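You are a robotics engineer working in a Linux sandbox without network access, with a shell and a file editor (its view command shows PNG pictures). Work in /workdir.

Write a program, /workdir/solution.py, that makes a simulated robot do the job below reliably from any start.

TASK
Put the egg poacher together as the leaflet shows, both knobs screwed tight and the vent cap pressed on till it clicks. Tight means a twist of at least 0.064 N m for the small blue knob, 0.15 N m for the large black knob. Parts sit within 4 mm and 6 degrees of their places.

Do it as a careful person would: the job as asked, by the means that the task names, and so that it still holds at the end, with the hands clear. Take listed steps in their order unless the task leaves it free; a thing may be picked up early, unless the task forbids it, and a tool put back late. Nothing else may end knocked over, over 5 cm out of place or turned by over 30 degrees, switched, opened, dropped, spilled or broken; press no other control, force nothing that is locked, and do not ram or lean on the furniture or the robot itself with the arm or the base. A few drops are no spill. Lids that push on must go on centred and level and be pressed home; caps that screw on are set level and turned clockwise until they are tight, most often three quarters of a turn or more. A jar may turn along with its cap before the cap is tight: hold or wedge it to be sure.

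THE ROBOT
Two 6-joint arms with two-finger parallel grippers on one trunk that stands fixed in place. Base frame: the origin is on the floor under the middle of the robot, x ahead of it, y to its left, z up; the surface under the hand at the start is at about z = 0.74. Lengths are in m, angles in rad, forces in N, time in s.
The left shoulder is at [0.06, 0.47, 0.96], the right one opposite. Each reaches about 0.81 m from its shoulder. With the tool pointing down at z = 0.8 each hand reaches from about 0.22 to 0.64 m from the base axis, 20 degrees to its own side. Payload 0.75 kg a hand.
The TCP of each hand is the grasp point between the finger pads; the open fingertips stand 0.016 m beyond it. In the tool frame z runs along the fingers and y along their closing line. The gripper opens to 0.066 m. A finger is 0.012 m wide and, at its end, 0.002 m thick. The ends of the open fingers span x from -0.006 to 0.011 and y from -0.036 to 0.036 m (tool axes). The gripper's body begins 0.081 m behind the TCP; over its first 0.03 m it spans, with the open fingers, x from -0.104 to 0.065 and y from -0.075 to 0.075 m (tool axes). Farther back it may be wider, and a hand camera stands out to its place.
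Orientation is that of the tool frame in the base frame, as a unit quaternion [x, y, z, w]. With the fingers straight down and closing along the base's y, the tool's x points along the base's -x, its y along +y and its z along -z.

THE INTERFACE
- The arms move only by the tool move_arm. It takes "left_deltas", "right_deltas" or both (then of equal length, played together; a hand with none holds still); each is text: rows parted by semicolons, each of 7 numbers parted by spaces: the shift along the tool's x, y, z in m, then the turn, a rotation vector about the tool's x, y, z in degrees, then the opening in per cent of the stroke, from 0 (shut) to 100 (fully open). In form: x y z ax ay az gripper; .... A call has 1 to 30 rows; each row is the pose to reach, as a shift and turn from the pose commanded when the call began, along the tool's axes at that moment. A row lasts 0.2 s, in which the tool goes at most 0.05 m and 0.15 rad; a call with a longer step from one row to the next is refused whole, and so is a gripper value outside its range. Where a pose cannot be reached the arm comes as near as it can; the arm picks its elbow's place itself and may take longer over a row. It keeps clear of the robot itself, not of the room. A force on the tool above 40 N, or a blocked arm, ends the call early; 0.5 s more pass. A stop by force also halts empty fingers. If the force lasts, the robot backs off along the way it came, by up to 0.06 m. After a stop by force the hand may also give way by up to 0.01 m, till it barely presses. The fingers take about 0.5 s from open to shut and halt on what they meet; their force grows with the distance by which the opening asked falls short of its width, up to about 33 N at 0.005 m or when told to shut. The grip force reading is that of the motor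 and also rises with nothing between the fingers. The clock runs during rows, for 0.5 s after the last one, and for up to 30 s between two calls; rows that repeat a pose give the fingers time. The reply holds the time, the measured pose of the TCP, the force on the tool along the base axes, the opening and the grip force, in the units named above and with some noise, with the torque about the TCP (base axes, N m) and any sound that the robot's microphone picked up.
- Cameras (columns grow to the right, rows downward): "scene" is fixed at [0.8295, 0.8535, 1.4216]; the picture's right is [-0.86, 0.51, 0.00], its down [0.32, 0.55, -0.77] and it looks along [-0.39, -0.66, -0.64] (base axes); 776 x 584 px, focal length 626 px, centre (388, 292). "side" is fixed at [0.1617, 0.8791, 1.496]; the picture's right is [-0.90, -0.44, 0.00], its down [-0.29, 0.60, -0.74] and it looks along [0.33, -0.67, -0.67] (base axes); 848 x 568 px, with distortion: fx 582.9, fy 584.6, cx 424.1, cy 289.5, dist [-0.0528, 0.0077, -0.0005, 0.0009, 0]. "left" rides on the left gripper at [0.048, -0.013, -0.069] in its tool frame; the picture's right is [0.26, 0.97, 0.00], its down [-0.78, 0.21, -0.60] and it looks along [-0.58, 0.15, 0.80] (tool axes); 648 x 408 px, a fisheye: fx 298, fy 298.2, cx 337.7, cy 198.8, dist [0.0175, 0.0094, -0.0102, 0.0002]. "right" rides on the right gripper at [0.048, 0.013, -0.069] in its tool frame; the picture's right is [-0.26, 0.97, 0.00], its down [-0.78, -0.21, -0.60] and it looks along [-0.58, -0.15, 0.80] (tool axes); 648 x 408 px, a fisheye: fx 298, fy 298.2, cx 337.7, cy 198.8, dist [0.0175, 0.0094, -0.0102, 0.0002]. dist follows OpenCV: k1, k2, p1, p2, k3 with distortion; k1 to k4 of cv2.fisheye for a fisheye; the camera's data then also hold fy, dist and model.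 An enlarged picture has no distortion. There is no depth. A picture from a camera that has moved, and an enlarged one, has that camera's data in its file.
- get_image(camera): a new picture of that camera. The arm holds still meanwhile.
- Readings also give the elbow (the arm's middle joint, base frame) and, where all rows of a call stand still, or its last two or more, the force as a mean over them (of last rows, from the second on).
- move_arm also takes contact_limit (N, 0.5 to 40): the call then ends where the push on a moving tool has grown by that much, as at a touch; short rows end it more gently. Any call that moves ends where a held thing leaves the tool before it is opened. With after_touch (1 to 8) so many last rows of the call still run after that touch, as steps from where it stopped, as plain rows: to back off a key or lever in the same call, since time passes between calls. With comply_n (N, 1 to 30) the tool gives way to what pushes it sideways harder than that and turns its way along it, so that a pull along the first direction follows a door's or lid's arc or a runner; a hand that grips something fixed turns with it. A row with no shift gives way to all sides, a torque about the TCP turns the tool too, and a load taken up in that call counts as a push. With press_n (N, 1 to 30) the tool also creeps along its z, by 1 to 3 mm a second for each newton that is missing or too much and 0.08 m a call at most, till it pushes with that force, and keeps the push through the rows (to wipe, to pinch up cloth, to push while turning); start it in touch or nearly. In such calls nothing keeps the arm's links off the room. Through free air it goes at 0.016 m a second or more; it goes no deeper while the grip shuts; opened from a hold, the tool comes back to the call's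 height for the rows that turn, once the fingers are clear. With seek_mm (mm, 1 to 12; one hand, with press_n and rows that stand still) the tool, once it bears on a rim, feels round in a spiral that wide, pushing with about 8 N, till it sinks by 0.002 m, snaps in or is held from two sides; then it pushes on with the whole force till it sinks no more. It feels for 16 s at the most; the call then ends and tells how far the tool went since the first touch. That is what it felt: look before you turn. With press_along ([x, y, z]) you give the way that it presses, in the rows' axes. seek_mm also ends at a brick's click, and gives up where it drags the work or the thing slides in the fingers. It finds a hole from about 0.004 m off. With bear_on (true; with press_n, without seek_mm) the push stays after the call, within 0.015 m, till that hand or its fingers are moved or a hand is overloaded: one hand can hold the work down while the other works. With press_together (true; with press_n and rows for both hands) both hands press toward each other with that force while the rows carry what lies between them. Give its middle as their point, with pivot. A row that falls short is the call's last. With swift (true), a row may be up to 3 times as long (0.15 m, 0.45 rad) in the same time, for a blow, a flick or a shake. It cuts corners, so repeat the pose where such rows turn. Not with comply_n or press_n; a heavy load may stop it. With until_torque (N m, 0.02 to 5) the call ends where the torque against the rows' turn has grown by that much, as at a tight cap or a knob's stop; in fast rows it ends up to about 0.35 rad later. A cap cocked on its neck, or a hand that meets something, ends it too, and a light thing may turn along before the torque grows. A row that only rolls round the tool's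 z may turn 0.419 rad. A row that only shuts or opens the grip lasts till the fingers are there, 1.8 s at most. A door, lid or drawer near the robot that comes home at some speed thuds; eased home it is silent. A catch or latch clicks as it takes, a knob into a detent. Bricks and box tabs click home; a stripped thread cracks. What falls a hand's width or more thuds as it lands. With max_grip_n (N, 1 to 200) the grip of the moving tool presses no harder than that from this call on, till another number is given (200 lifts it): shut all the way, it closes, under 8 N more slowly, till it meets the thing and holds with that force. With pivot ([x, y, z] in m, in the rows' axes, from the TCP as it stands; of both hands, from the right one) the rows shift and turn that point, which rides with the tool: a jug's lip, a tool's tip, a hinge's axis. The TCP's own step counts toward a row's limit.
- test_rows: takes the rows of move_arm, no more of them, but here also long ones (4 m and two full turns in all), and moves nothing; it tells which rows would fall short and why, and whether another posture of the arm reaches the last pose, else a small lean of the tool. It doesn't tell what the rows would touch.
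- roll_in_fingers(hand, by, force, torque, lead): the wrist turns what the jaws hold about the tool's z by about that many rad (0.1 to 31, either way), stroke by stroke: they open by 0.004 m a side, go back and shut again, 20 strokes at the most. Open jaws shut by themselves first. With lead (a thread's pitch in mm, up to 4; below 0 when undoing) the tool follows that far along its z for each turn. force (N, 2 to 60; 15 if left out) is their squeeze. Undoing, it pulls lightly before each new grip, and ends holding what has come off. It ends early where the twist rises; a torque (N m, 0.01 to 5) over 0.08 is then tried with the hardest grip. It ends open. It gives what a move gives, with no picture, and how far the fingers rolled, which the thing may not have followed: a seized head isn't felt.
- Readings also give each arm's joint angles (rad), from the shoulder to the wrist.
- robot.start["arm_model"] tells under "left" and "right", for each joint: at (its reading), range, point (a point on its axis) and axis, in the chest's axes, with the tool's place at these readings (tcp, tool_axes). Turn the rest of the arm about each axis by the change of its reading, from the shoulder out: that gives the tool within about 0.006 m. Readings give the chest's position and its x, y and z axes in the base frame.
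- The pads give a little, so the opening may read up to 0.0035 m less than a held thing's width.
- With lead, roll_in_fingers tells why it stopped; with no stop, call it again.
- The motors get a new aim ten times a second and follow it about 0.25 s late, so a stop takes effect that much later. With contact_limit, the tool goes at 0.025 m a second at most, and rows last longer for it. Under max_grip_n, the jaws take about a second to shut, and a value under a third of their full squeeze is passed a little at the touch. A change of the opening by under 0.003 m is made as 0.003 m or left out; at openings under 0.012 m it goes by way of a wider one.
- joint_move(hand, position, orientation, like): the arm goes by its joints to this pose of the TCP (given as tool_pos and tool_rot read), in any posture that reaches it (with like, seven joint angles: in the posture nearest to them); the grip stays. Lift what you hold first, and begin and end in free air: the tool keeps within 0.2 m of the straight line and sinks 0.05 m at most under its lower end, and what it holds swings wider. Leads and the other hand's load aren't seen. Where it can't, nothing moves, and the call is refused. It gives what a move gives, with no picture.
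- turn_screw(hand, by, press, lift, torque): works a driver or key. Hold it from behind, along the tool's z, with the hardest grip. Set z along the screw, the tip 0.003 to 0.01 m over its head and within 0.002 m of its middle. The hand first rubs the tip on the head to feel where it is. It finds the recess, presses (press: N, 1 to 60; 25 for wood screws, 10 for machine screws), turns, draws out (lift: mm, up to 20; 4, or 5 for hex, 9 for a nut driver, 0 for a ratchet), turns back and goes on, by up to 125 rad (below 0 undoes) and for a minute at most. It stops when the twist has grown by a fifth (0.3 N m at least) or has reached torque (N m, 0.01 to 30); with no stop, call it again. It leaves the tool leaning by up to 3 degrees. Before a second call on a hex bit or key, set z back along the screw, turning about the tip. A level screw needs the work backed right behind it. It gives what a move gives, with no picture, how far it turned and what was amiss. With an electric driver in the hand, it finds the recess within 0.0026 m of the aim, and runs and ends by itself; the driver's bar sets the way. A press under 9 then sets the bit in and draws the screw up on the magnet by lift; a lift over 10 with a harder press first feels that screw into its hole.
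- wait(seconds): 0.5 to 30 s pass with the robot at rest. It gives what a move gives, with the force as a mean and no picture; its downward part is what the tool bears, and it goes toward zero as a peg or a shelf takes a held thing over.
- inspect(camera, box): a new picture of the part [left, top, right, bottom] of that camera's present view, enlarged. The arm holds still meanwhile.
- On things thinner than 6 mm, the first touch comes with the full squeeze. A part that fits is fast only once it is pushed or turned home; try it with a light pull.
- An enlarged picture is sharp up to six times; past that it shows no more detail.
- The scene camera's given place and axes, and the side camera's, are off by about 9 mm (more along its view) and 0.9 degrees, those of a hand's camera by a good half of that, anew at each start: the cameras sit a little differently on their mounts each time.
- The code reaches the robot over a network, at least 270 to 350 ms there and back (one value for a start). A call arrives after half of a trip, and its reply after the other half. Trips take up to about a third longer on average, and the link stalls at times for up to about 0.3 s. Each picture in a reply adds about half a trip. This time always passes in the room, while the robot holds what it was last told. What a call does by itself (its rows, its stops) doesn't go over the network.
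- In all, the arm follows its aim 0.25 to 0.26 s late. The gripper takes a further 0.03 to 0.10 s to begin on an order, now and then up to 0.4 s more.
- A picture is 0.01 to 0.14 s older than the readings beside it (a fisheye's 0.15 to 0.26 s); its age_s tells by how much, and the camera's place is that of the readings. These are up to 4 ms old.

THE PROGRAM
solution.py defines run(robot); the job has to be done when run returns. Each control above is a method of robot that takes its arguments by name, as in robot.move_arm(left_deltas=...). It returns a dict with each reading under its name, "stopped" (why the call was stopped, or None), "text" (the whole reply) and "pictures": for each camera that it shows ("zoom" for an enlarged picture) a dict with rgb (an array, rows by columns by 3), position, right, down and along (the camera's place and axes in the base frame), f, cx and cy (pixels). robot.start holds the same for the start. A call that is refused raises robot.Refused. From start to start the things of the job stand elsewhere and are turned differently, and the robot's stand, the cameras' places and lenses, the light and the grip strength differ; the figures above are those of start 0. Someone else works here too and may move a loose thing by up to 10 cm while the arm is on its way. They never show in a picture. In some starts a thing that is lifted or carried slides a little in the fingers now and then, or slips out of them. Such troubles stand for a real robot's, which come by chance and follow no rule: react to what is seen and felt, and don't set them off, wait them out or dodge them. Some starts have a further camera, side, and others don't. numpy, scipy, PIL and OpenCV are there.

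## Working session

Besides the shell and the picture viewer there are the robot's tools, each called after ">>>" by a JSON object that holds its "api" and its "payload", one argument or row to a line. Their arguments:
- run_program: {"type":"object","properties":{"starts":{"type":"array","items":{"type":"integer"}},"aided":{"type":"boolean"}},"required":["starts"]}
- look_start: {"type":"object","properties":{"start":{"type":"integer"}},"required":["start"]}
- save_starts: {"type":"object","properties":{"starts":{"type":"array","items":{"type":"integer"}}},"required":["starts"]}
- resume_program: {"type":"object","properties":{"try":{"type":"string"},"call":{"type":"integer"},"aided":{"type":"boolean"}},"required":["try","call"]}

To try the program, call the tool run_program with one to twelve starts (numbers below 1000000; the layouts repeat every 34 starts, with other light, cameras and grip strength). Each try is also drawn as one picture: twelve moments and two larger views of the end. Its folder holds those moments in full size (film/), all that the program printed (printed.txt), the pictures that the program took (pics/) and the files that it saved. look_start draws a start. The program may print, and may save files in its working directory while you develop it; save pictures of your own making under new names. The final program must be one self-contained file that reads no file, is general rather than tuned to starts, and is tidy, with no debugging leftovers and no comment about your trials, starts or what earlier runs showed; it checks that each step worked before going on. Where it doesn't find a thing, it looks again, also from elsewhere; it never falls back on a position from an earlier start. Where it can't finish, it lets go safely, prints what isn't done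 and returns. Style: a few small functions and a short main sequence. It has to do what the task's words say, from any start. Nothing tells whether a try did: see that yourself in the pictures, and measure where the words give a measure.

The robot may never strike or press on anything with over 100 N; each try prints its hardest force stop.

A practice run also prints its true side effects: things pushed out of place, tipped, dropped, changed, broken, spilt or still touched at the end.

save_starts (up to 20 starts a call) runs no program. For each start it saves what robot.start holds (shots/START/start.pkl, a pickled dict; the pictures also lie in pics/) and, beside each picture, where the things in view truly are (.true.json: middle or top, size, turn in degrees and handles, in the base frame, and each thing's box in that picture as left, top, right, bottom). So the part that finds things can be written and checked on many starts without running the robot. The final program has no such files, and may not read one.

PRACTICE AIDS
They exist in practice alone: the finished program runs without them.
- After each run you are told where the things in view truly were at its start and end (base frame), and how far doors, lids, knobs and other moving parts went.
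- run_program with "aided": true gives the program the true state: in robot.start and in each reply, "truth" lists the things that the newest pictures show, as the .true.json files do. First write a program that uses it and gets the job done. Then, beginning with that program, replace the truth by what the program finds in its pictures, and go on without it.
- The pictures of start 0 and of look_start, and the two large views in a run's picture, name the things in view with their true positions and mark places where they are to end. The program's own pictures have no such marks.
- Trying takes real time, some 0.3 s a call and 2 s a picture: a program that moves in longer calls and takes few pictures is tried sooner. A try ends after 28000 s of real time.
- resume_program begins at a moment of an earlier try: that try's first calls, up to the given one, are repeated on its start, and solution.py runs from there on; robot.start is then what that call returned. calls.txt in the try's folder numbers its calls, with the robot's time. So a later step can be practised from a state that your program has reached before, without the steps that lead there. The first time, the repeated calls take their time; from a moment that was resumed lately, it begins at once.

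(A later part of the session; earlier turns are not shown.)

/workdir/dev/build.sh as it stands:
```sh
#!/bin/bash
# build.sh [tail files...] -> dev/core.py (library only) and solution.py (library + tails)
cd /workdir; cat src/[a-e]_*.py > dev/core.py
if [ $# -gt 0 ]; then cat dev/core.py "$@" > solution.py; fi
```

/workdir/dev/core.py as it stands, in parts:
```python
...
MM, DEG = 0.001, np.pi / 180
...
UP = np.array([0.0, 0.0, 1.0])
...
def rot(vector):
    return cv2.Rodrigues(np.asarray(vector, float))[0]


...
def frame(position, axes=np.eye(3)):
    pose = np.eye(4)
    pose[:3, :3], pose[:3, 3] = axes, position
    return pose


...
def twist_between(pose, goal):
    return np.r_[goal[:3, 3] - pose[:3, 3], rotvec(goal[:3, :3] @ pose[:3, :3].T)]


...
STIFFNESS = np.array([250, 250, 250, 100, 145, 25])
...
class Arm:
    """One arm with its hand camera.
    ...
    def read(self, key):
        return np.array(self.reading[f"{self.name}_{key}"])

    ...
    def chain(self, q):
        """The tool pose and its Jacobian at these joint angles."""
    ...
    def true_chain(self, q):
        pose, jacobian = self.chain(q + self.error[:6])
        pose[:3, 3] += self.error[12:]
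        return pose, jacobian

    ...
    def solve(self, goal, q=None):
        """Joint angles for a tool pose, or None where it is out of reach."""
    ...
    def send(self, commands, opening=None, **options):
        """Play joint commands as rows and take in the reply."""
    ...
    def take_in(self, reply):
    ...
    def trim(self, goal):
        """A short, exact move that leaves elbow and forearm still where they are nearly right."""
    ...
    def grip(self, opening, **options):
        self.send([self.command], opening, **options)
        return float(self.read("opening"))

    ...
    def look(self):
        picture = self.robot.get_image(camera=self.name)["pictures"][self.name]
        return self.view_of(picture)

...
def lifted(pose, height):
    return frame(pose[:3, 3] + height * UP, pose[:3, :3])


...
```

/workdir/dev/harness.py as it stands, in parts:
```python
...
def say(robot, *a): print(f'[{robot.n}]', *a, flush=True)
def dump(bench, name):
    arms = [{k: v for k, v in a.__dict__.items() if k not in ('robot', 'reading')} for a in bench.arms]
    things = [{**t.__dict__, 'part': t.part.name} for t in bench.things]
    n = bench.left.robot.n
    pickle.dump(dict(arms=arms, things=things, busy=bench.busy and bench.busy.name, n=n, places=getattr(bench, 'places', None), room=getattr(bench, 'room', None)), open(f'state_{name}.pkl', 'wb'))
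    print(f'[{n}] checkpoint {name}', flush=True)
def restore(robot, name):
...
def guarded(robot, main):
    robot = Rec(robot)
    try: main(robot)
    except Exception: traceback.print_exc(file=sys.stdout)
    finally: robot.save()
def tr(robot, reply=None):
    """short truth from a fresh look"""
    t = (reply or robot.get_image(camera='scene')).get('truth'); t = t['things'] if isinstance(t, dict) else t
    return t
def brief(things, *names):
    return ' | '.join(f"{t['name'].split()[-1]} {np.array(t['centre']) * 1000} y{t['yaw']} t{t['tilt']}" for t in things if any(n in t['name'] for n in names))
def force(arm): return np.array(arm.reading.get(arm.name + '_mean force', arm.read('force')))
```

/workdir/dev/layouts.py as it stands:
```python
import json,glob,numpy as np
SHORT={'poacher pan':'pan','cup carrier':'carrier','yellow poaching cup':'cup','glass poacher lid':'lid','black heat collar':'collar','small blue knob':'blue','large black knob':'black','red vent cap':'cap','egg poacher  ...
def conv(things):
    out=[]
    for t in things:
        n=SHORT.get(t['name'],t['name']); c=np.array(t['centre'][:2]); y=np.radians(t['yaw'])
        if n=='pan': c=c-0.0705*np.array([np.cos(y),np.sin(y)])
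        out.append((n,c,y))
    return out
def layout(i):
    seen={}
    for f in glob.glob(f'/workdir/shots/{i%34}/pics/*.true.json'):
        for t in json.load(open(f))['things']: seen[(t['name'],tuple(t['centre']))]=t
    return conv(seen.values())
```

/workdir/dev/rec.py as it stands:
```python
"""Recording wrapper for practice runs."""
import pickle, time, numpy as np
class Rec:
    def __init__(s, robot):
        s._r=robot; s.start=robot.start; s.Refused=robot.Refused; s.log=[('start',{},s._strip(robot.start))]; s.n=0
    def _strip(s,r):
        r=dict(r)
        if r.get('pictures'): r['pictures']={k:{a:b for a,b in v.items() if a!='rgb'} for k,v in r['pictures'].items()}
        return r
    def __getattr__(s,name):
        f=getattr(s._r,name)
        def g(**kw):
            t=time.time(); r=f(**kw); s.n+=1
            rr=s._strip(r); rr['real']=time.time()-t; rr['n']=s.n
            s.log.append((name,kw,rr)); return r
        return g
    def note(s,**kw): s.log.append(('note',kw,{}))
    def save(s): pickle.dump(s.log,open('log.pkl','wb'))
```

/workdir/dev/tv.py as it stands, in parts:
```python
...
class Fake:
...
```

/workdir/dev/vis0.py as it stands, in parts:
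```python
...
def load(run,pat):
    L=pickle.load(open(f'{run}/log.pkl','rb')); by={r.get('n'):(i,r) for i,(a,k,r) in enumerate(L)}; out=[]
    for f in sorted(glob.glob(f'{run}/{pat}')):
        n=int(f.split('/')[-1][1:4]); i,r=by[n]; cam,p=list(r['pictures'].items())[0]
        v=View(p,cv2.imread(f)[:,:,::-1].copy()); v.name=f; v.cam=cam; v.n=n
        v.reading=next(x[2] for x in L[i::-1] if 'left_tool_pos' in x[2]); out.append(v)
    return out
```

>>> {"api": "resume_program", "payload": {
  "try": "runs/011_start0",
  "call": 77,
  "aided": true
}}

```text
start 0: the program ran to its end; ended at 183 s after 41 calls; force stops 0; side effects: gr lifter is still touched; picture: runs/012_start0/film.png
truly, at the start (base frame, m): poacher pan middle [0.562, -0.054, 0.771], turned -44.0 degrees; cup carrier middle [0.522, 0.284, 0.751], turned -72.0 degrees; yellow poaching cup middle [0.301, 0.448, 0.764], turned -86.0 degrees; yellow poaching cup middle [0.438, 0.561, 0.764], turned -35.0 degrees; yellow poaching cup middle [0.598, 0.499, 0.764], turned 111.0 degrees; yellow poaching cup middle [0.662, 0.208, 0.764], turned 161.0 degrees; glass poacher lid middle [0.524, -0.227, 0.771], turned -130.0 degrees; black heat collar middle [0.298, -0.385, 0.744], turned -69.0 degrees; small blue knob middle [0.301, 0.312, 0.75], turned -117.0 degrees; large black knob middle [0.569, -0.46, 0.754], turned -161.0 degrees; red vent cap middle [0.736, -0.286, 0.748], turned 10.0 degrees
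truly, at the end (base frame, m): poacher pan middle [0.372, -0.007, 0.771], turned -39.0 degrees; cup carrier middle [0.318, 0.037, 0.797], turned -41.0 degrees; yellow poaching cup middle [0.301, 0.448, 0.764], turned -86.0 degrees; yellow poaching cup middle [0.438, 0.561, 0.764], turned -35.0 degrees; yellow poaching cup middle [0.598, 0.499, 0.764], turned 111.0 degrees; yellow poaching cup middle [0.662, 0.208, 0.764], turned 161.0 degrees; glass poacher lid middle [0.524, -0.227, 0.771], turned -130.0 degrees; black heat collar middle [0.298, -0.385, 0.744], turned -69.0 degrees; small blue knob middle [0.318, 0.037, 0.817], turned 44.0 degrees; large black knob middle [0.569, -0.46, 0.754], turned -161.0 degrees; red vent cap middle [0.736, -0.286, 0.748], turned 10.0 degrees
.2 785.9]
[97] h 0.01 miss [ -2.3   0.5 -11. ] [-0.6  0.3 -0. ] F [-1.1  1.1  1.1] T [-7. -3. -2.]
[100] settled miss [ -0.2  -0.4 -10.2] [0.1 0.4 0.2] F [ 4.5 -6.4 -2.3] T [12.  8.  1.]
[101] sight True [321.2  42.8 785.9]
[102] carrier [316.  39. 797.] y-41.0 t0 | knob [316.  41. 823.] y169.0 t0
[102] checkpoint blue_over
[103] h 0.007 miss [-0.1 -0.3 -9.3] [0.3 0.7 0.2] F [-1.8  4.4  0.6] T [ 8. 11. -1.]
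[104] h 0.004 miss [ 0.2  0.6 -5.6] [ 0.2  0.6 -0.4] F [-5.1  9.9  2.5] T [ 3. 25. -1.]
[105] h 0.001 miss [-0.1  0.7 -5. ] [0.2 0.7 0.2] F [-5.4  8.8  6.6] T [17. 26. -1.]
[106] h -0.002 miss [-1.   1.5 -4.8] [0.6 0.7 0.2] F [-5.4  9.3 15.3] T [34. 15. -7.]
[108] carrier [317.  38. 797.] y-41.0 t0 | knob [317.  38. 818.] y170.0 t0
[109] turn 0 None miss [-1.6  2.5 -4.6] [ 0.5  0.9 29.5] F [-3.9  6.7 14.4] T [ 5. 20.  3.]
[110] turn 1 None miss [-1.6  2.6 -4.5] [ 0.2  1.  59.3] F [-5.7  6.9 12.5] T [ 1. 16.  9.]
[111] turn 2 None miss [-1.6  2.6 -4.4] [-0.   1.  89.4] F [-5.   8.3 11.6] T [-3. 19.  6.]
[112] turn 3 None miss [-1.6  2.7 -4.2] [ -0.4   1.1 119.5] F [-3.2  2.9 13.1] T [15. 32.  1.]
[113] turn 4 None miss [-1.5  2.6 -4.3] [ -0.9   1.1 124.8] F [-2.9  7.1 12.4] T [-9. 27.  4.]
[114] turn 5 None miss [-1.4  2.6 -4.3] [ -1.5   1.  125.3] F [-0.3  3.4 13.9] T [10. 37.  5.]
[115] turn 6 None miss [-1.3  2.7 -4.2] [ -2.3   1.  125.9] F [-3.2  9.2 12.4] T [-5. 34.  5.]
[116] turn 7 None miss [-1.4  3.3 -4. ] [ -2.6   1.2 126.1] F [ 1.3  4.1 16.2] T [15. 41.  2.]
time_s: 181.5
left_tool_pos: [0.3181, 0.0423, 0.8298]
left_tool_rot: [0.891, -0.453, 0.0, 0.002]
left_force: [1.3, 4.1, 16.2]
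left_ft_torque: [0.15, 0.41, 0.02]
left_opening: 0.0224
left_grip_force: 32.8
left_joint angles: [1.026, 0.654, 0.0, 1.374, 0.003, 1.11, -3.058]
left_elbow: [0.1788, 0.2731, 1.1618]
left hand out of reach, approached as far as the arm can: row 1 (row 1: joint 6 at its end (1 is at the shoulder); short by 0.001 m and 0.122 rad)
right_tool_pos: [0.3266, -0.4467, 1.0096]
right_tool_rot: [0.022, 0.997, 0.03, -0.072]
right_force: [0.0, -0.2, -0.5]
right_ft_torque: [-0.02, -0.01, 0.01]
right_opening: 0.066
right_grip_force: 0.0
right_joint angles: [0.037, -0.192, 0.0, 1.962, 0.068, 1.513, 0.072]
right_elbow: [0.061, -0.47, 1.2659]
left joints allow a turn about the tool's z of: [0.0, -6.109]
chest position: [-0.0002, 0.0002, 0.96]
chest axes: [[1.0, 0.0, 0.0002], [0.0, 
[118] carrier [318.  37. 797.] y-41.0 t0 | knob [318.  37. 817.] y44.0 t0
[118] checkpoint blue_turned
```

```bash
cd /workdir; cat > dev/x5.py <<'E'
def report(arm, goal, tag):
    m = twist_between(arm.tool, goal); say(arm.robot, tag, 'miss', m[:3] * 1000, np.degrees(m[3:]), 'F', force(arm), 'T', arm.read('ft_torque') * 100)
def extra(reply):
    return [l for l in reply['text'].split('\n') if not l.startswith(('left_', 'right', 'chest', 'truth', 'left joints'))]
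def main(robot):
    bench = restore(robot, 'blue_over'); arm = bench.left
    held, goal = pickle.load(open('/workdir/runs/012_start0/held.pkl', 'rb'))
    for h in (0.007, 0.004, 0.002):
        arm.trim(lifted(goal, h)); report(arm, goal, f'h {h}')
    for k in range(3):
        r = robot.roll_in_fingers(hand='left', by=12 if k else 6, force=15, torque=0.12, lead=1.5)
        arm.take_in(r); print(extra(r), [k for k in r if not k.startswith(('left_', 'right_', 'chest'))], r['left_opening']); report(arm, goal, 'rolled')
        say(robot, brief(tr(robot), 'carrier', 'blue', 'pan'))
    arm.look()
def run(robot): guarded(robot, main)
E
bash dev/build.sh dev/harness.py dev/x5.py
```

```text
(no output)
```

>>> {"api": "resume_program", "payload": {
  "try": "runs/012_start0",
  "call": 102,
  "aided": true
}}

```text
start 0: the program ran to its end; ended at 164 s after 1 calls; force stops 0; side effects: gr lifter is still touched; picture: runs/013_start0/film.png
truly, at the start (base frame, m): poacher pan middle [0.562, -0.054, 0.771], turned -44.0 degrees; cup carrier middle [0.522, 0.284, 0.751], turned -72.0 degrees; yellow poaching cup middle [0.301, 0.448, 0.764], turned -86.0 degrees; yellow poaching cup middle [0.438, 0.561, 0.764], turned -35.0 degrees; yellow poaching cup middle [0.598, 0.499, 0.764], turned 111.0 degrees; yellow poaching cup middle [0.662, 0.208, 0.764], turned 161.0 degrees; glass poacher lid middle [0.524, -0.227, 0.771], turned -130.0 degrees; black heat collar middle [0.298, -0.385, 0.744], turned -69.0 degrees; small blue knob middle [0.301, 0.312, 0.75], turned -117.0 degrees; large black knob middle [0.569, -0.46, 0.754], turned -161.0 degrees; red vent cap middle [0.736, -0.286, 0.748], turned 10.0 degrees
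truly, at the end (base frame, m): poacher pan middle [0.371, -0.004, 0.771], turned -39.0 degrees; cup carrier middle [0.316, 0.039, 0.797], turned -41.0 degrees; yellow poaching cup middle [0.301, 0.448, 0.764], turned -86.0 degrees; yellow poaching cup middle [0.438, 0.561, 0.764], turned -35.0 degrees; yellow poaching cup middle [0.598, 0.499, 0.764], turned 111.0 degrees; yellow poaching cup middle [0.662, 0.208, 0.764], turned 161.0 degrees; glass poacher lid middle [0.524, -0.227, 0.771], turned -130.0 degrees; black heat collar middle [0.298, -0.385, 0.744], turned -69.0 degrees; small blue knob middle [0.316, 0.041, 0.823], turned 163.0 degrees; large black knob middle [0.569, -0.46, 0.754], turned -161.0 degrees; red vent cap middle [0.736, -0.286, 0.748], turned 10.0 degrees
restored /workdir/runs/012_start0/state_blue_over.pkl 102
Traceback (most recent call last):
  File "solution.py", line 955, in guarded
    try: main(robot)
         ~~~~^^^^^^^
  File "solution.py", line 970, in main
    bench = restore(robot, 'blue_over'); arm = bench.left
  File "solution.py", line 946, in restore
    bench.things = [Thing(**{**t, 'part': parts[t['part']]}) for t in s['things']]
                    ~~~~~^^^^^^^^^^^^^^^^^^^^^^^^^^^^^^^^^^^
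TypeError: Thing.__init__() got an unexpected keyword argument 'held'
```

```bash
cd /workdir; head -12 runs/012_start0/printed.txt; cat runs/013_start0/printed.txt | cut -c1-700
```

```text
restored /workdir/runs/011_start0/state_carrier.pkl 77
[79] sight True [321.5  42.1 785.3]
[88] width 0.0223 held [ 0.5  0.7 24.8] grip 33.1
[90] in hand [-0.4 -0.3  0.1  0.7  1.2  0. ] 0.444635019551063 0.7083333333333334
[92] sight True [321.6  43.  785.6]
[93] h 0.022 miss [  0.4   1.1 -21.7] [-0.9 -0.2  0.5] F [-4.3  6.9  1. ] T [17. 14.  1.]
[94] sight True [321.3  43.2 785.8]
[95] h 0.014 miss [ -1.6   3.8 -16.8] [0.1 0.7 0.4] F [ 1.5 -2.   2.9] T [19. 11. -1.]
[96] sight True [321.4  43.2 785.9]
[97] h 0.01 miss [ -2.3   0.5 -11. ] [-0.6  0.3 -0. ] F [-1.1  1.1  1.1] T [-7. -3. -2.]
[100] settled miss [ -0.2  -0.4 -10.2] [0.1 0.4 0.2] F [ 4.5 -6.4 -2.3] T [12.  8.  1.]
[101] sight True [321.2  42.8 785.9]
restored /workdir/runs/012_start0/state_blue_over.pkl 102
Traceback (most recent call last):
  File "solution.py", line 955, in guarded
    try: main(robot)
         ~~~~^^^^^^^
  File "solution.py", line 970, in main
    bench = restore(robot, 'blue_over'); arm = bench.left
  File "solution.py", line 946, in restore
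    bench.things = [Thing(**{**t, 'part': parts[t['part']]}) for t in s['things']]
                    ~~~~~^^^^^^^^^^^^^^^^^^^^^^^^^^^^^^^^^^^
TypeError: Thing.__init__() got an unexpected keyword argument 'held'
```

```bash
cd /workdir; sed -i "s/bench.things = \[Thing(\*\*{\*\*t, 'part': parts\[t\['part'\]\]}) for t in s\['things'\]\]/bench.things = [Thing(**{k: v for k, v in {**t, 'part': parts[t['part']]}.items() if k in Thing.__dataclass_fields__}) for t in s['things']]/" dev/harness.py; bash dev/build.sh dev/harness.py dev/x5.py; cat > /tmp/t13.py <<'E'
import sys; sys.path.insert(0,'/workdir/dev')
from tv import *
def joints(run,h='left'):
    L=pickle.load(open(f'{run}/log.pkl','rb')); s=int(run.split('start')[-1]); a=Arm(Fake(s%34),h)
    return L,a
L,a=joints('runs/012_start0'); S=pickle.load(open('runs/011_start0/state_carrier.pkl','rb'))['arms'][0]; cmd=S['command']; q0=S['q']
for name,k,rep in L[1:]:
    if name=='move_arm':
        row=np.array(k['left_deltas'].split(';')[-1].split(),float); goal=a.chain(cmd)[0]@frame(row[:3],rot(row[3:6]*DEG)); c=a.solve(goal,cmd.copy())
        if c is None: break
        a.take_in(rep); print(rep['n'],'dcmd',np.round((c-cmd)*1000),'dq',np.round((a.q-q0)*1000),'cmd-q',np.round((c-a.q)*1000)); cmd=c; q0=a.q
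E
python3 /tmp/t13.py
```

```text
80 dcmd [ -459.  -554.   969.     8.  -402. -1046.] dq [ -453.  -605.   957.    19.  -390. -1056.] cmd-q [-5. 17.  5. -5. -6.  4.]
82 dcmd [  -6.  203.   68.  -16. -251.   10.] dq [ -12.  197.   72.   -9. -248.    2.] cmd-q [  1.  24.   1. -12.  -8.  11.]
84 dcmd [ 12.  79.   5.  -3. -83.   5.] dq [  5.  84.   5.  -7. -80.   5.] cmd-q [  8.  19.   2.  -8. -11.  11.]
86 dcmd [  2.  26.  -0.   0. -34.   2.] dq [  4.  27.  -0.   2. -35.   0.] cmd-q [  5.  18.   2. -10. -11.  13.]
87 dcmd [ -7.  28.   0.  -0. -22.   2.] dq [  0.  27.   1.   0. -27.   2.] cmd-q [ -2.  19.   1. -10.  -5.  13.]
88 dcmd [0. 0. 0. 0. 0. 0.] dq [-1.  0.  0.  0. -2.  2.] cmd-q [ -2.  18.   1. -10.  -3.  11.]
89 dcmd [   0. -129.  -12.    0.  111.   -0.] dq [  -1. -101.   -4.   -5.  106.    3.] cmd-q [ -1. -10.  -7.  -4.   2.   8.]
91 dcmd [  464.   432. -1010.    11.   607.  -941.] dq [ 464.  404. -993.   -2.  595. -921.] cmd-q [ -1.  18. -24.   9.  13. -12.]
93 dcmd [  0.  27.   0.  -0. -25. -18.] dq [ -0.  33. -14.   2. -10. -23.] cmd-q [ -1.  12. -10.   7.  -2.  -7.]
95 dcmd [ -0.  -3.  33.  -0. -46.   9.] dq [  1.   1.  15.  -4. -40.   5.] cmd-q [-2.  8.  8. 10. -7. -3.]
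97 dcmd [-8.  9. -0. -0.  9.  2.] dq [-5. 10.  2.  0.  2.  2.] cmd-q [-4.  7.  5. 10.  0. -3.]
98 dcmd [  3. -38.  26.   0. -24.   3.] dq [ -1.  -1.  17.   2. -13.   2.] cmd-q [ -0. -30.  13.   9. -11.  -2.]
99 dcmd [ 4. -6. -0.  0. -3. -0.] dq [ 0. -4.  7.  2. -9. -0.] cmd-q [  3. -31.   7.   6.  -5.  -2.]
100 dcmd [ 3. -5.  0. -0. -3. -5.] dq [ 2. -7.  2.  1. -4. -7.] cmd-q [  5. -30.   5.   5.  -4.   0.]
103 dcmd [  1.  32.   0.   0. -16.   6.] dq [  2.  -2.   6.  -3. -11.   3.] cmd-q [ 3.  4. -2.  8. -9.  3.]
104 dcmd [ 1. 11. -0. -0. -8.  4.] dq [ 2.  9. -3. -0. -4. 13.] cmd-q [  2.   5.   1.   8. -13.  -6.]
105 dcmd [ -5.   9.   0.   0.  -4. -12.] dq [ -0.   2.  -1.  -0.  -1. -11.] cmd-q [ -2.  13.   2.   9. -16.  -6.]
106 dcmd [-1. 14.  0. -0. -6.  6.] dq [-1.  1. -0.  2. -6. -2.] cmd-q [ -1.  27.   2.   6. -16.   1.]
109 dcmd [  -0.   -0.    0.   -0.   -0. -524.] dq [  -1.    3.   -4.    2.   -1. -513.] cmd-q [ -1.  24.   7.   5. -16.  -9.]
110 dcmd [  -0.    0.   -0.   -0.    0. -524.] dq [   0.    1.   -1.    0.    0. -520.] cmd-q [ -1.  23.   8.   5. -16. -13.]
111 dcmd [  -0.    0.   -0.   -0.    0. -524.] dq [   0.    0.   -0.    0.   -0. -525.] cmd-q [ -1.  23.   8.   5. -16. -11.]
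112 dcmd [  -0.    0.   -0.   -0.    0. -524.] dq [   1.    1.   -0.   -0.   -0. -526.] cmd-q [ -2.  22.   8.   5. -16.  -9.]
113 dcmd [   0.    0.   -0.   -0.    0. 5760.] dq [  2.  -1.   1.  -7.  -0. -87.] cmd-q [  -4.   23.    7.   12.  -16. 5838.]
114 dcmd [   0.    0.   -0.   -0.    0. -524.] dq [  4.  -0.   0. -10.  -1.   0.] cmd-q [  -8.   23.    7.   22.  -15. 5314.]
115 dcmd [   0.    0.   -0.   -0.    0. -524.] dq [  5.   0.   0. -12.  -0.  -0.] cmd-q [ -13.   23.    7.   34.  -15. 4790.]
116 dcmd [   0.   -0.    0.    0.   -0. -524.] dq [ 2.  0.  1. -6. -4.  0.] cmd-q [ -15.   23.    6.   40.  -11. 4267.]
```

>>> {"api": "resume_program", "payload": {
  "try": "runs/012_start0",
  "call": 102,
  "aided": true
}}

```text
start 0: the program ran to its end; ended at 350 s after 11 calls; force stops 0; side effects: gr lifter is still touched; picture: runs/014_start0/film.png
truly, at the start (base frame, m): poacher pan middle [0.562, -0.054, 0.771], turned -44.0 degrees; cup carrier middle [0.522, 0.284, 0.751], turned -72.0 degrees; yellow poaching cup middle [0.301, 0.448, 0.764], turned -86.0 degrees; yellow poaching cup middle [0.438, 0.561, 0.764], turned -35.0 degrees; yellow poaching cup middle [0.598, 0.499, 0.764], turned 111.0 degrees; yellow poaching cup middle [0.662, 0.208, 0.764], turned 161.0 degrees; glass poacher lid middle [0.524, -0.227, 0.771], turned -130.0 degrees; black heat collar middle [0.298, -0.385, 0.744], turned -69.0 degrees; small blue knob middle [0.301, 0.312, 0.75], turned -117.0 degrees; large black knob middle [0.569, -0.46, 0.754], turned -161.0 degrees; red vent cap middle [0.736, -0.286, 0.748], turned 10.0 degrees
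truly, at the end (base frame, m): poacher pan middle [0.374, -0.01, 0.771], turned -38.0 degrees; cup carrier middle [0.319, 0.034, 0.797], turned 162.0 degrees; yellow poaching cup middle [0.301, 0.448, 0.764], turned -86.0 degrees; yellow poaching cup middle [0.438, 0.561, 0.764], turned -35.0 degrees; yellow poaching cup middle [0.598, 0.499, 0.764], turned 111.0 degrees; yellow poaching cup middle [0.662, 0.208, 0.764], turned 161.0 degrees; glass poacher lid middle [0.524, -0.227, 0.771], turned -130.0 degrees; black heat collar middle [0.298, -0.385, 0.744], turned -69.0 degrees; small blue knob middle [0.319, 0.034, 0.815], turned -84.0 degrees; large black knob middle [0.569, -0.46, 0.754], turned -161.0 degrees; red vent cap middle [0.736, -0.286, 0.748], turned 10.0 degrees
restored /workdir/runs/012_start0/state_blue_over.pkl 102
[104] h 0.007 miss [-0.1  0.5 -9.3] [0.6 0.7 0.1] F [ 0.1 -0.6  1.5] T [18.  9. -3.]
[105] h 0.004 miss [-0.7  1.  -7.2] [0.7 0.7 0.1] F [-2.9  3.7  0.9] T [18. 15.  1.]
[106] h 0.002 miss [-0.4  0.8 -5.3] [ 0.5  0.7 -0.5] F [-0.9  2.8  8.5] T [18. 39.  0.]
['time_s: 231.8', 'fingers rolled: 4.904', 'strokes: 8'] ['stopped', 'text', 'time_s', 'fingers rolled', 'strokes', 'truth', 'pictures'] 0.0559
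[107] rolled miss [-0.8  1.9 -9.5] [-0.7  0.6 99.4] F [ 2.5 -3.6  1.3] T [14. 15. -2.]
[108] pan [371.  -5. 771.] y-39.0 t0 | carrier [316.  38. 797.] y-100.0 t0 | knob [316.  38. 817.] y-116.0 t0
['time_s: 308.6', 'fingers rolled: 9.425', 'strokes: 6'] ['stopped', 'text', 'time_s', 'fingers rolled', 'strokes', 'truth', 'pictures'] 0.0656
[109] rolled miss [ -0.9   6.9 -12.1] [-0.9  0.4 98.7] F [ 1.9 -2.3  2.1] T [13. 11.  0.]
[110] pan [374. -10. 771.] y-39.0 t0 | carrier [319.  33. 797.] y-154.0 t0 | knob [319.  33. 816.] y72.0 t0
['time_s: 349.0', 'fingers rolled: 2.723', 'strokes: 3', 'stopped: the grip shut on nothing'] ['stopped', 'text', 'time_s', 'fingers rolled', 'strokes', 'truth', 'pictures'] 0.0
[111] rolled miss [ -2.9   9.  -16.6] [-1.1  0.9 74. ] F [ 0.7 -1.5  2.5] T [13.  8.  1.]
[112] pan [374. -10. 771.] y-38.0 t0 | carrier [319.  34. 797.] y162.0 t0 | knob [319.  34. 815.] y-84.0 t0
```

```bash
cd /workdir
cat > dev/x5.py <<'E'
def report(arm, goal, tag):
    m = twist_between(arm.tool, goal); say(arm.robot, tag, 'miss', m[:3] * 1000, 'q6 %.0f' % np.degrees(arm.q[5]), 'lag %.0f' % (1000 * (arm.command - arm.q)[5]), 'F', force(arm), 'Tz %.2f' % arm.read('ft_torque')[2], arm.reading['stopped'] or '', *[l for l in arm.reading['text'].split('\n') if 'sound' in l or 'heard' in l])
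def yaws(robot):
    t = {x['name'].split()[-1] if 'blue' not in x['name'] else 'blue': x for x in tr(robot)}
    return ' '.join(f"{k} {np.array(t[k]['centre']) * 1000} {t[k]['yaw']}" for k in ('carrier', 'blue')) + f" pan {t['pan']['yaw']}"
def main(robot):
    bench = restore(robot, 'blue_over'); arm = bench.left
    held, goal = pickle.load(open('/workdir/runs/012_start0/held.pkl', 'rb'))
    for h in (0.007, 0.005):
        arm.trim(lifted(goal, h)); report(arm, goal, f'h {h}')
    cw = np.eye(6)[5] * np.sign(arm.axes[5] @ arm.rest[:3, 2])
    J = arm.true_chain(arm.q)[1]; push = J[:3].T @ (-10 * UP) / STIFFNESS; down = np.linalg.solve(J, [0, 0, -1e-3, 0, 0, 0])
    print('push', push * 1000)
    for stroke in range(5):
        c = arm.command; arm.send([c + push * s for s in (.5, 1, 1)]); report(arm, goal, 'pressed')
        k = 0
        while arm.command @ cw < 2.2:
            c = arm.command; arm.send([c + (cw * 0.14 + down * 2 * .14 / 6.28) * s for s in range(1, 7)]); report(arm, goal, 'turn'); k += 1
            if k % 2 == 0: say(robot, yaws(robot))
        c = arm.command; arm.send([c - push * s for s in (.5, 1, 1)]); arm.grip(0.04); report(arm, goal, 'open')
        c = arm.command; back = -2.8 - c @ cw; arm.send([c + cw * back * s / 14 for s in range(1, 15)]); arm.grip(0); report(arm, goal, 'regrip %.1f' % (1000 * arm.read('opening')))
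        dump(bench, f'stroke{stroke}')
def run(robot): guarded(robot, main)
E
bash dev/build.sh dev/harness.py dev/x5.py
```

```text
(no output)
```

>>> {"api": "resume_program", "payload": {
  "try": "runs/012_start0",
  "call": 102,
  "aided": true
}}

```text
start 0: the program ran to its end; ended at 275 s after 67 calls; force stops 0; side effects: gr lifter is still touched; picture: runs/015_start0/film.png
truly, at the start (base frame, m): poacher pan middle [0.562, -0.054, 0.771], turned -44.0 degrees; cup carrier middle [0.522, 0.284, 0.751], turned -72.0 degrees; yellow poaching cup middle [0.301, 0.448, 0.764], turned -86.0 degrees; yellow poaching cup middle [0.438, 0.561, 0.764], turned -35.0 degrees; yellow poaching cup middle [0.598, 0.499, 0.764], turned 111.0 degrees; yellow poaching cup middle [0.662, 0.208, 0.764], turned 161.0 degrees; glass poacher lid middle [0.524, -0.227, 0.771], turned -130.0 degrees; black heat collar middle [0.298, -0.385, 0.744], turned -69.0 degrees; small blue knob middle [0.301, 0.312, 0.75], turned -117.0 degrees; large black knob middle [0.569, -0.46, 0.754], turned -161.0 degrees; red vent cap middle [0.736, -0.286, 0.748], turned 10.0 degrees
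truly, at the end (base frame, m): poacher pan middle [0.37, -0.005, 0.771], turned -39.0 degrees; cup carrier middle [0.315, 0.038, 0.797], turned -43.0 degrees; yellow poaching cup middle [0.301, 0.448, 0.764], turned -86.0 degrees; yellow poaching cup middle [0.438, 0.561, 0.764], turned -35.0 degrees; yellow poaching cup middle [0.598, 0.499, 0.764], turned 111.0 degrees; yellow poaching cup middle [0.662, 0.208, 0.764], turned 161.0 degrees; glass poacher lid middle [0.524, -0.227, 0.771], turned -130.0 degrees; black heat collar middle [0.298, -0.385, 0.744], turned -69.0 degrees; small blue knob middle [0.315, 0.038, 0.814], turned -8.0 degrees; large black knob middle [0.569, -0.46, 0.754], turned -161.0 degrees; red vent cap middle [0.736, -0.286, 0.748], turned 10.0 degrees
9.0
[132] turn miss [ 1.3  0.2 -1.6] q6 17 lag -11 F [-5.5  7.9 10.3] Tz 0.03 
[133] turn miss [ 0.6 -0.1 -1.5] q6 -31 lag -14 F [ 0.4  1.7 15. ] Tz 0.04 
[134] carrier [315.  39. 797.] -44.0 blue [315.  39. 816.] -53.0 pan -39.0
[135] turn miss [-0.1  0.3 -1.3] q6 -80 lag -11 F [ 0.1  0.3 13.1] Tz 0.06 
[136] turn miss [-0.4  0.8 -1.2] q6 -128 lag -9 F [ 3.7 -3.1 16.6] Tz -0.02 
[137] carrier [315.  39. 797.] -44.0 blue [315.  39. 816.] -150.0 pan -39.0
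[139] open miss [ 0.6  1.4 -1.3] q6 -128 lag -6 F [-2.2  4.5  1.1] Tz 0.03 
[141] regrip 22.3 miss [ 0.7  2.3 -0.9] q6 160 lag 0 F [-1.2  1.   3.4] Tz -0.03 
[141] checkpoint stroke2
[142] pressed miss [ 0.6  2.3 -0.9] q6 160 lag -0 F [ 0.1 -2.3 13.4] Tz -0.01 
[143] turn miss [ 1.6  1.9 -0.9] q6 113 lag -9 F [-1.   1.8 15.3] Tz 0.04 
[144] turn miss [ 2.1  1.  -0.5] q6 65 lag -7 F [ 0.9 -1.4 16.3] Tz 0.03 
[145] carrier [315.  39. 797.] -44.0 blue [315.  39. 816.] 114.0 pan -39.0
[146] turn miss [ 1.7  0.3 -0.5] q6 16 lag -4 F [-4.2  7.  13.2] Tz 0.00 
[147] turn miss [ 0.5 -0.2 -0.3] q6 -32 lag -10 F [-2.3  5.7 12.6] Tz -0.02 
[148] carrier [315.  38. 797.] -44.0 blue [315.  38. 815.] 18.0 pan -39.0
[149] turn miss [-0.5  0.3 -0.1] q6 -79 lag -14 F [ 2.2  1.1 12.8] Tz 0.04 
[150] turn miss [-0.9  1.3  0.1] q6 -128 lag -8 F [ 3.9 -2.2 11.6] Tz -0.03 
[151] carrier [315.  38. 797.] -44.0 blue [315.  38. 815.] -79.0 pan -39.0
[153] open miss [-0.5  1.6  0.1] q6 -128 lag -2 F [-1.1  2.5  1.5] Tz -0.04 
[155] regrip 22.4 miss [0.1 1.6 0.2] q6 160 lag 2 F [-0.7  1.5  2.7] Tz -0.03 
[155] checkpoint stroke3
[156] pressed miss [-0.   1.5  0.3] q6 160 lag 2 F [ 2.7 -4.6 16.3] Tz 0.01 
[157] turn miss [0.1 1.4 0.5] q6 113 lag -12 F [ 2.9 -2.3 14.8] Tz 0.00 
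[158] turn miss [0.2 1.3 0.6] q6 65 lag -6 F [ 0.9 -1.2 13.8] Tz -0.02 
[159] carrier [316.  38. 797.] -44.0 blue [316.  38. 815.] -175.0 pan -39.0
[160] turn miss [0.3 1.4 1. ] q6 16 lag -6 F [ 2.8 -2.6 14.7] Tz -0.05 
[161] turn miss [0.1 1.2 1.2] q6 -32 lag -10 F [ 2.5 -3.5 14.4] Tz 0.01 
[162] carrier [316.  38. 797.] -44.0 blue [316.  38. 814.] 89.0 pan -39.0
[163] turn miss [-0.   1.2  1.4] q6 -80 lag -5 F [ 1.  -0.9 13. ] Tz 0.03 
[164] turn miss [-0.2  1.3  1.6] q6 -128 lag -6 F [-2.2  4.8 12.3] Tz 0.04 
[165] carrier [316.  38. 797.] -44.0 blue [316.  38. 814.] -7.0 pan -39.0
[167] open miss [-0.6  2.6  1.8] q6 -128 lag 1 F [ 0.6 -0.6  4.1] Tz -0.01 
[169] regrip 22.3 miss [0.7 1.  4.3] q6 160 lag 2 F [-0.6  0.7  0.4] Tz 0.02 
[169] checkpoint stroke4
```

```bash
cd /workdir; head -n -14 runs/015_start0/printed.txt | cut -c1-150
```

```text
restored /workdir/runs/012_start0/state_blue_over.pkl 102
[104] h 0.007 miss [ -0.2   0.6 -10. ] q6 -51 lag 3 F [ 0.4 -1.1  1.5] Tz -0.02 
[105] h 0.005 miss [-0.9  1.6 -8.1] q6 -51 lag 5 F [-2.1  2.5  1.1] Tz 0.01 
push [ 0.  20.1 10.9  0.1  0.2 -0. ]
[106] pressed miss [-0.5  0.9 -5.3] q6 -51 lag 3 F [ 2.4 -3.6 16. ] Tz 0.00 
[107] turn miss [ 0.1  0.3 -5.1] q6 -98 lag -6 F [-0.3  3.  13.1] Tz 0.04 
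[108] turn miss [-0.  -0.1 -4.8] q6 -146 lag -12 F [ 0.3  1.1 14.8] Tz 0.00 
[109] carrier [317.  40. 797.] -44.0 blue [317.  40. 817.] 69.0 pan -39.0
[111] open miss [ 0.3 -0.  -4.8] q6 -147 lag -5 F [-0.6  1.9  1. ] Tz 0.00 
[113] regrip 22.4 miss [ 0.1  0.8 -4.9] q6 160 lag -1 F [-2.1  3.8  0.6] Tz 0.01 
[113] checkpoint stroke0
[114] pressed miss [-0.1  0.7 -4.7] q6 160 lag -1 F [ 2.1 -3.3 15.9] Tz -0.08 
[115] turn miss [ 0.1  0.6 -4.5] q6 112 lag -3 F [ 1.5 -1.2 14.2] Tz -0.02 
[116] turn miss [ 0.3  0.3 -4.4] q6 65 lag -9 F [-3.3  6.4 11.3] Tz 0.03 
[117] carrier [316.  39. 797.] -44.0 blue [316.  39. 817.] -27.0 pan -39.0
[118] turn miss [ 0.2  0.1 -4.1] q6 17 lag -8 F [-3.6  6.8 11.5] Tz 0.03 
[119] turn miss [-0.1  0.  -3.9] q6 -32 lag -8 F [-1.3  2.8 12.1] Tz 0.02 
[120] carrier [316.  39. 797.] -44.0 blue [316.  39. 817.] -124.0 pan -39.0
[121] turn miss [-0.3  0.2 -3.8] q6 -80 lag -11 F [ 2.   0.1 13.7] Tz -0.02 
[122] turn miss [-0.4  0.5 -3.7] q6 -128 lag -9 F [ 1.6 -2.  14.5] Tz -0.01 
[123] carrier [316.  39. 797.] -44.0 blue [316.  39. 817.] 140.0 pan -39.0
[125] open miss [ 0.5  1.6 -3.6] q6 -128 lag -8 F [ 0.8 -0.4  2.5] Tz -0.01 
[127] regrip 22.4 miss [ 0.8  1.6 -2.4] q6 160 lag -1 F [-1.8  3.1  1.1] Tz -0.01 
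[127] checkpoint stroke1
[128] pressed miss [ 0.7  1.6 -2.1] q6 160 lag -1 F [ 1.3 -2.2 13.4] Tz 0.02 
[129] turn miss [ 1.2  1.3 -2.2] q6 113 lag -9 F [-4.6  5.5  9.8] Tz 0.05 
[130] turn miss [ 1.4  0.8 -1.9] q6 65 lag -9 F [ 0.9 -0.8 15.7] Tz 0.03 
[131] carrier [315.  39. 797.] -44.0 blue [315.  39. 816.] 43.0 pan -39.0
[132] turn miss [ 1.3  0.2 -1.6] q6 17 lag -11 F [-5.5  7.9 10.3] Tz 0.03 
[133] turn miss [ 0.6 -0.1 -1.5] q6 -31 lag -14 F [ 0.4  1.7 15. ] Tz 0.04 
[134] carrier [315.  39. 797.] -44.0 blue [315.  39. 816.] -53.0 pan -39.0
[135] turn miss [-0.1  0.3 -1.3] q6 -80 lag -11 F [ 0.1  0.3 13.1] Tz 0.06 
[136] turn miss [-0.4  0.8 -1.2] q6 -128 lag -9 F [ 3.7 -3.1 16.6] Tz -0.02 
[137] carrier [315.  39. 797.] -44.0 blue [315.  39. 816.] -150.0 pan -39.0
[139] open miss [ 0.6  1.4 -1.3] q6 -128 lag -6 F [-2.2  4.5  1.1] Tz 0.03 
[141] regrip 22.3 miss [ 0.7  2.3 -0.9] q6 160 lag 0 F [-1.2  1.   3.4] Tz -0.03 
[141] checkpoint stroke2
[142] pressed miss [ 0.6  2.3 -0.9] q6 160 lag -0 F [ 0.1 -2.3 13.4] Tz -0.01 
[143] turn miss [ 1.6  1.9 -0.9] q6 113 lag -9 F [-1.   1.8 15.3] Tz 0.04 
[144] turn miss [ 2.1  1.  -0.5] q6 65 lag -7 F [ 0.9 -1.4 16.3] Tz 0.03 
[145] carrier [315.  39. 797.] -44.0 blue [315.  39. 816.] 114.0 pan -39.0
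[146] turn miss [ 1.7  0.3 -0.5] q6 16 lag -4 F [-4.2  7.  13.2] Tz 0.00 
[147] turn miss [ 0.5 -0.2 -0.3] q6 -32 lag -10 F [-2.3  5.7 12.6] Tz -0.02 
[148] carrier [315.  38. 797.] -44.0 blue [315.  38. 815.] 18.0 pan -39.0
[149] turn miss [-0.5  0.3 -0.1] q6 -79 lag -14 F [ 2.2  1.1 12.8] Tz 0.04 
[150] turn miss [-0.9  1.3  0.1] q6 -128 lag -8 F [ 3.9 -2.2 11.6] Tz -0.03 
[151] carrier [315.  38. 797.] -44.0 blue [315.  38. 815.] -79.0 pan -39.0
[153] open miss [-0.5  1.6  0.1] q6 -128 lag -2 F [-1.1  2.5  1.5] Tz -0.04 
[155] regrip 22.4 miss [0.1 1.6 0.2] q6 160 lag 2 F [-0.7  1.5  2.7] Tz -0.03 
```

```bash
cd /workdir
python3 - <<'E'
x=open('/workdir/dev/x5.py').read()
x=x[:x.index('def main')]+'''def main(robot):
    bench = restore(robot, 'stroke4'); arm = bench.left
    held, goal = pickle.load(open('/workdir/runs/012_start0/held.pkl', 'rb'))
    cw = np.eye(6)[5] * np.sign(arm.axes[5] @ arm.rest[:3, 2])
    J = arm.true_chain(arm.q)[1]; push = J[:3].T @ (-10 * UP) / STIFFNESS; down = np.linalg.solve(J, [0, 0, -1e-3, 0, 0, 0])
    for stroke in range(5, 10):
        c = arm.command; arm.send([c + push * s for s in (.5, 1, 1)])
        for k in range(3):
            c = arm.command; arm.send([c + (cw * 0.14 + down * .14 / 6.28) * s for s in range(1, 14)], until_torque=0.08); report(arm, goal, 'turn')
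            if arm.reading['stopped']: break
        say(robot, yaws(robot))
        if arm.reading['stopped']:
            dump(bench, 'tight'); print([l for l in arm.reading['text'].split('\\n') if not l.startswith(('right', 'chest', 'truth'))])
            for k in range(8):
                c = arm.command; arm.send([c + cw * 0.03 * s for s in (1, 2, 3)]); report(arm, goal, 'more'); 
                if k % 2: say(robot, yaws(robot))
            break
        c = arm.command; arm.send([c - push * s for s in (.5, 1, 1)]); arm.grip(0.04)
        c = arm.command; back = -2.8 - c @ cw; arm.send([c + cw * back * s / 14 for s in range(1, 15)]); arm.grip(0); report(arm, goal, 'regrip %.1f' % (1000 * arm.read('opening')))
        dump(bench, f'stroke{stroke}')
def run(robot): guarded(robot, main)
'''
open('/workdir/dev/x6.py','w').write(x)
E
bash dev/build.sh dev/harness.py dev/x6.py
```

```text
(no output)
```

>>> {"api": "resume_program", "payload": {
  "try": "runs/015_start0",
  "call": 169,
  "aided": true
}}

```text
start 0: the program ran to its end; ended at 343 s after 36 calls; force stops 0; side effects: gr lifter is still touched; picture: runs/016_start0/film.png
truly, at the start (base frame, m): poacher pan middle [0.562, -0.054, 0.771], turned -44.0 degrees; cup carrier middle [0.522, 0.284, 0.751], turned -72.0 degrees; yellow poaching cup middle [0.301, 0.448, 0.764], turned -86.0 degrees; yellow poaching cup middle [0.438, 0.561, 0.764], turned -35.0 degrees; yellow poaching cup middle [0.598, 0.499, 0.764], turned 111.0 degrees; yellow poaching cup middle [0.662, 0.208, 0.764], turned 161.0 degrees; glass poacher lid middle [0.524, -0.227, 0.771], turned -130.0 degrees; black heat collar middle [0.298, -0.385, 0.744], turned -69.0 degrees; small blue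 knob middle [0.301, 0.312, 0.75], turned -117.0 degrees; large black knob middle [0.569, -0.46, 0.754], turned -161.0 degrees; red vent cap middle [0.736, -0.286, 0.748], turned 10.0 degrees
truly, at the end (base frame, m): poacher pan middle [0.37, -0.005, 0.771], turned -39.0 degrees; cup carrier middle [0.315, 0.04, 0.798], turned -84.0 degrees; yellow poaching cup middle [0.301, 0.448, 0.764], turned -86.0 degrees; yellow poaching cup middle [0.438, 0.561, 0.764], turned -35.0 degrees; yellow poaching cup middle [0.598, 0.499, 0.764], turned 111.0 degrees; yellow poaching cup middle [0.662, 0.208, 0.764], turned 161.0 degrees; glass poacher lid middle [0.524, -0.227, 0.771], turned -130.0 degrees; black heat collar middle [0.298, -0.385, 0.744], turned -69.0 degrees; small blue knob middle [0.315, 0.04, 0.812], turned 123.0 degrees; large black knob middle [0.569, -0.46, 0.754], turned -161.0 degrees; red vent cap middle [0.736, -0.286, 0.748], turned 10.0 degrees
4] Tz -0.02 
[174] turn miss [0.6 0.9 5.5] q6 -152 lag -11 F [ 1.8 -0.5 10.3] Tz -0.02 
[175] carrier [315.  38. 797.] -43.0 blue [315.  38. 813.] 41.0 pan -39.0
[179] regrip 22.4 miss [0.8 1.5 5.4] q6 161 lag -3 F [-0.6  2.4  0. ] Tz 0.01 
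[179] checkpoint stroke5
[181] turn miss [1.1 1.2 5.9] q6 57 lag -8 F [-0.3  1.9 12. ] Tz -0.01 
[182] turn miss [1.1 0.6 6.3] q6 -48 lag -6 F [ 0.3 -0.6  8.8] Tz 0.01 
[183] turn miss [1.2 1.  6.6] q6 -152 lag -5 F [-2.   3.3  8.1] Tz 0.02 
[184] carrier [315.  39. 797.] -43.0 blue [315.  39. 812.] 89.0 pan -39.0
[188] regrip 22.4 miss [1.2 1.1 6.4] q6 160 lag -1 F [ 0.5 -0.6  0.9] Tz 0.01 
[188] checkpoint stroke6
[190] turn miss [1.3 0.9 6.8] q6 57 lag -8 F [ 0.1  0.8 13.2] Tz 0.02 
[191] turn miss [0.9 0.6 7.1] q6 -48 lag -9 F [ 1.4  0.2 10.7] Tz -0.01 
[192] turn miss [1.2 0.3 7.5] q6 -126 lag 0 F [-2.3  4.3 -1.6] Tz 0.06 stopped in row 11 (left hand): the torque grew by the amount asked; the commanded pose is now the measured one
[193] carrier [315.  40. 799.] -43.0 blue [315.  40. 813.] 164.0 pan -39.0
[193] checkpoint tight
['time_s: 328.0', 'left_tool_pos: [0.3156, 0.0451, 0.8186]', 'left_tool_rot: [0.999, -0.027, -0.017, 0.005]', 'left_force: [-2.3, 4.3, -1.6]', 'left_ft_torque: [-0.19, -0.08, 0.06]', 'left_opening: 0.0214', 'left_grip_force: 33.0', 'left_joint angles: [1.016, 0.668, 0.0, 1.389, 0.038, 1.094, -2.197]', 'left_elbow: [0.1829, 0.272, 1.1591]', "left joints allow a turn about the tool's z of: [0.873, -5.236]", 'stopped in row 11 (left hand): the torque grew by the amount asked; the commanded pose is now the measured one']
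[194] more miss [0.6 0.2 7.4] q6 -130 lag -13 F [-1.1  1.1  0.2] Tz 0.04 
[195] more miss [0.6 0.8 8.2] q6 -135 lag -14 F [ 1.5 -2.5 -0.2] Tz 0.07 
[196] carrier [315.  39. 798.] -52.0 blue [315.  39. 812.] 154.0 pan -39.0
[197] more miss [1.1 0.5 8.4] q6 -141 lag -10 F [ 3.2 -5.7 -0.1] Tz 0.02 
[198] more miss [0.8 0.4 8.3] q6 -145 lag -18 F [-0.4  0.8  0. ] Tz 0.11 
[199] carrier [315.  39. 798.] -62.0 blue [315.  39. 812.] 144.0 pan -39.0
[200] more miss [0.9 0.4 8.4] q6 -151 lag -15 F [-1.4  1.7  0.2] Tz 0.07 
[201] more miss [0.6 0.3 8.3] q6 -156 lag -14 F [-1.7  1.6  0.4] Tz 0.06 
[202] carrier [315.  40. 798.] -73.0 blue [315.  40. 812.] 133.0 pan -39.0
[203] more miss [0.8 0.1 8. ] q6 -161 lag -12 F [-3.   4.6 -1. ] Tz 0.03 
[204] more miss [0.9 0.2 8. ] q6 -167 lag -6 F [-0.6 -0.1  0.1] Tz -0.01 
[205] carrier [315.  40. 798.] -84.0 blue [315.  40. 812.] 123.0 pan -39.0
```

```bash
cd /workdir; cat runs/016_start0/printed.txt | cut -c1-600 | head -30
```

```text
restored /workdir/runs/015_start0/state_stroke4.pkl 169
[172] turn miss [0.3 1.2 4.4] q6 57 lag -10 F [-1.7  5.3  7.5] Tz -0.03 
[173] turn miss [0.6 1.3 5.1] q6 -47 lag -11 F [ 1.2 -1.9 11.4] Tz -0.02 
[174] turn miss [0.6 0.9 5.5] q6 -152 lag -11 F [ 1.8 -0.5 10.3] Tz -0.02 
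[175] carrier [315.  38. 797.] -43.0 blue [315.  38. 813.] 41.0 pan -39.0
[179] regrip 22.4 miss [0.8 1.5 5.4] q6 161 lag -3 F [-0.6  2.4  0. ] Tz 0.01 
[179] checkpoint stroke5
[181] turn miss [1.1 1.2 5.9] q6 57 lag -8 F [-0.3  1.9 12. ] Tz -0.01 
[182] turn miss [1.1 0.6 6.3] q6 -48 lag -6 F [ 0.3 -0.6  8.8] Tz 0.01 
[183] turn miss [1.2 1.  6.6] q6 -152 lag -5 F [-2.   3.3  8.1] Tz 0.02 
[184] carrier [315.  39. 797.] -43.0 blue [315.  39. 812.] 89.0 pan -39.0
[188] regrip 22.4 miss [1.2 1.1 6.4] q6 160 lag -1 F [ 0.5 -0.6  0.9] Tz 0.01 
[188] checkpoint stroke6
[190] turn miss [1.3 0.9 6.8] q6 57 lag -8 F [ 0.1  0.8 13.2] Tz 0.02 
[191] turn miss [0.9 0.6 7.1] q6 -48 lag -9 F [ 1.4  0.2 10.7] Tz -0.01 
[192] turn miss [1.2 0.3 7.5] q6 -126 lag 0 F [-2.3  4.3 -1.6] Tz 0.06 stopped in row 11 (left hand): the torque grew by the amount asked; the commanded pose is now the measured one
[193] carrier [315.  40. 799.] -43.0 blue [315.  40. 813.] 164.0 pan -39.0
[193] checkpoint tight
['time_s: 328.0', 'left_tool_pos: [0.3156, 0.0451, 0.8186]', 'left_tool_rot: [0.999, -0.027, -0.017, 0.005]', 'left_force: [-2.3, 4.3, -1.6]', 'left_ft_torque: [-0.19, -0.08, 0.06]', 'left_opening: 0.0214', 'left_grip_force: 33.0', 'left_joint angles: [1.016, 0.668, 0.0, 1.389, 0.038, 1.094, -2.197]', 'left_elbow: [0.1829, 0.272, 1.1591]', "left joints allow a turn about the tool's z of: [0.873, -5.236]", 'stopped in row 11 (left hand): the torque grew by the amount asked; the commanded pose is now the measured one']
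[194] more miss [0.6 0.2 7.4] q6 -130 lag -13 F [-1.1  1.1  0.2] Tz 0.04 
[195] more miss [0.6 0.8 8.2] q6 -135 lag -14 F [ 1.5 -2.5 -0.2] Tz 0.07 
[196] carrier [315.  39. 798.] -52.0 blue [315.  39. 812.] 154.0 pan -39.0
[197] more miss [1.1 0.5 8.4] q6 -141 lag -10 F [ 3.2 -5.7 -0.1] Tz 0.02 
[198] more miss [0.8 0.4 8.3] q6 -145 lag -18 F [-0.4  0.8  0. ] Tz 0.11 
[199] carrier [315.  39. 798.] -62.0 blue [315.  39. 812.] 144.0 pan -39.0
[200] more miss [0.9 0.4 8.4] q6 -151 lag -15 F [-1.4  1.7  0.2] Tz 0.07 
[201] more miss [0.6 0.3 8.3] q6 -156 lag -14 F [-1.7  1.6  0.4] Tz 0.06 
[202] carrier [315.  40. 798.] -73.0 blue [315.  40. 812.] 133.0 pan -39.0
[203] more miss [0.8 0.1 8. ] q6 -161 lag -12 F [-3.   4.6 -1. ] Tz 0.03 
[204] more miss [0.9 0.2 8. ] q6 -167 lag -6 F [-0.6 -0.1  0.1] Tz -0.01 
```

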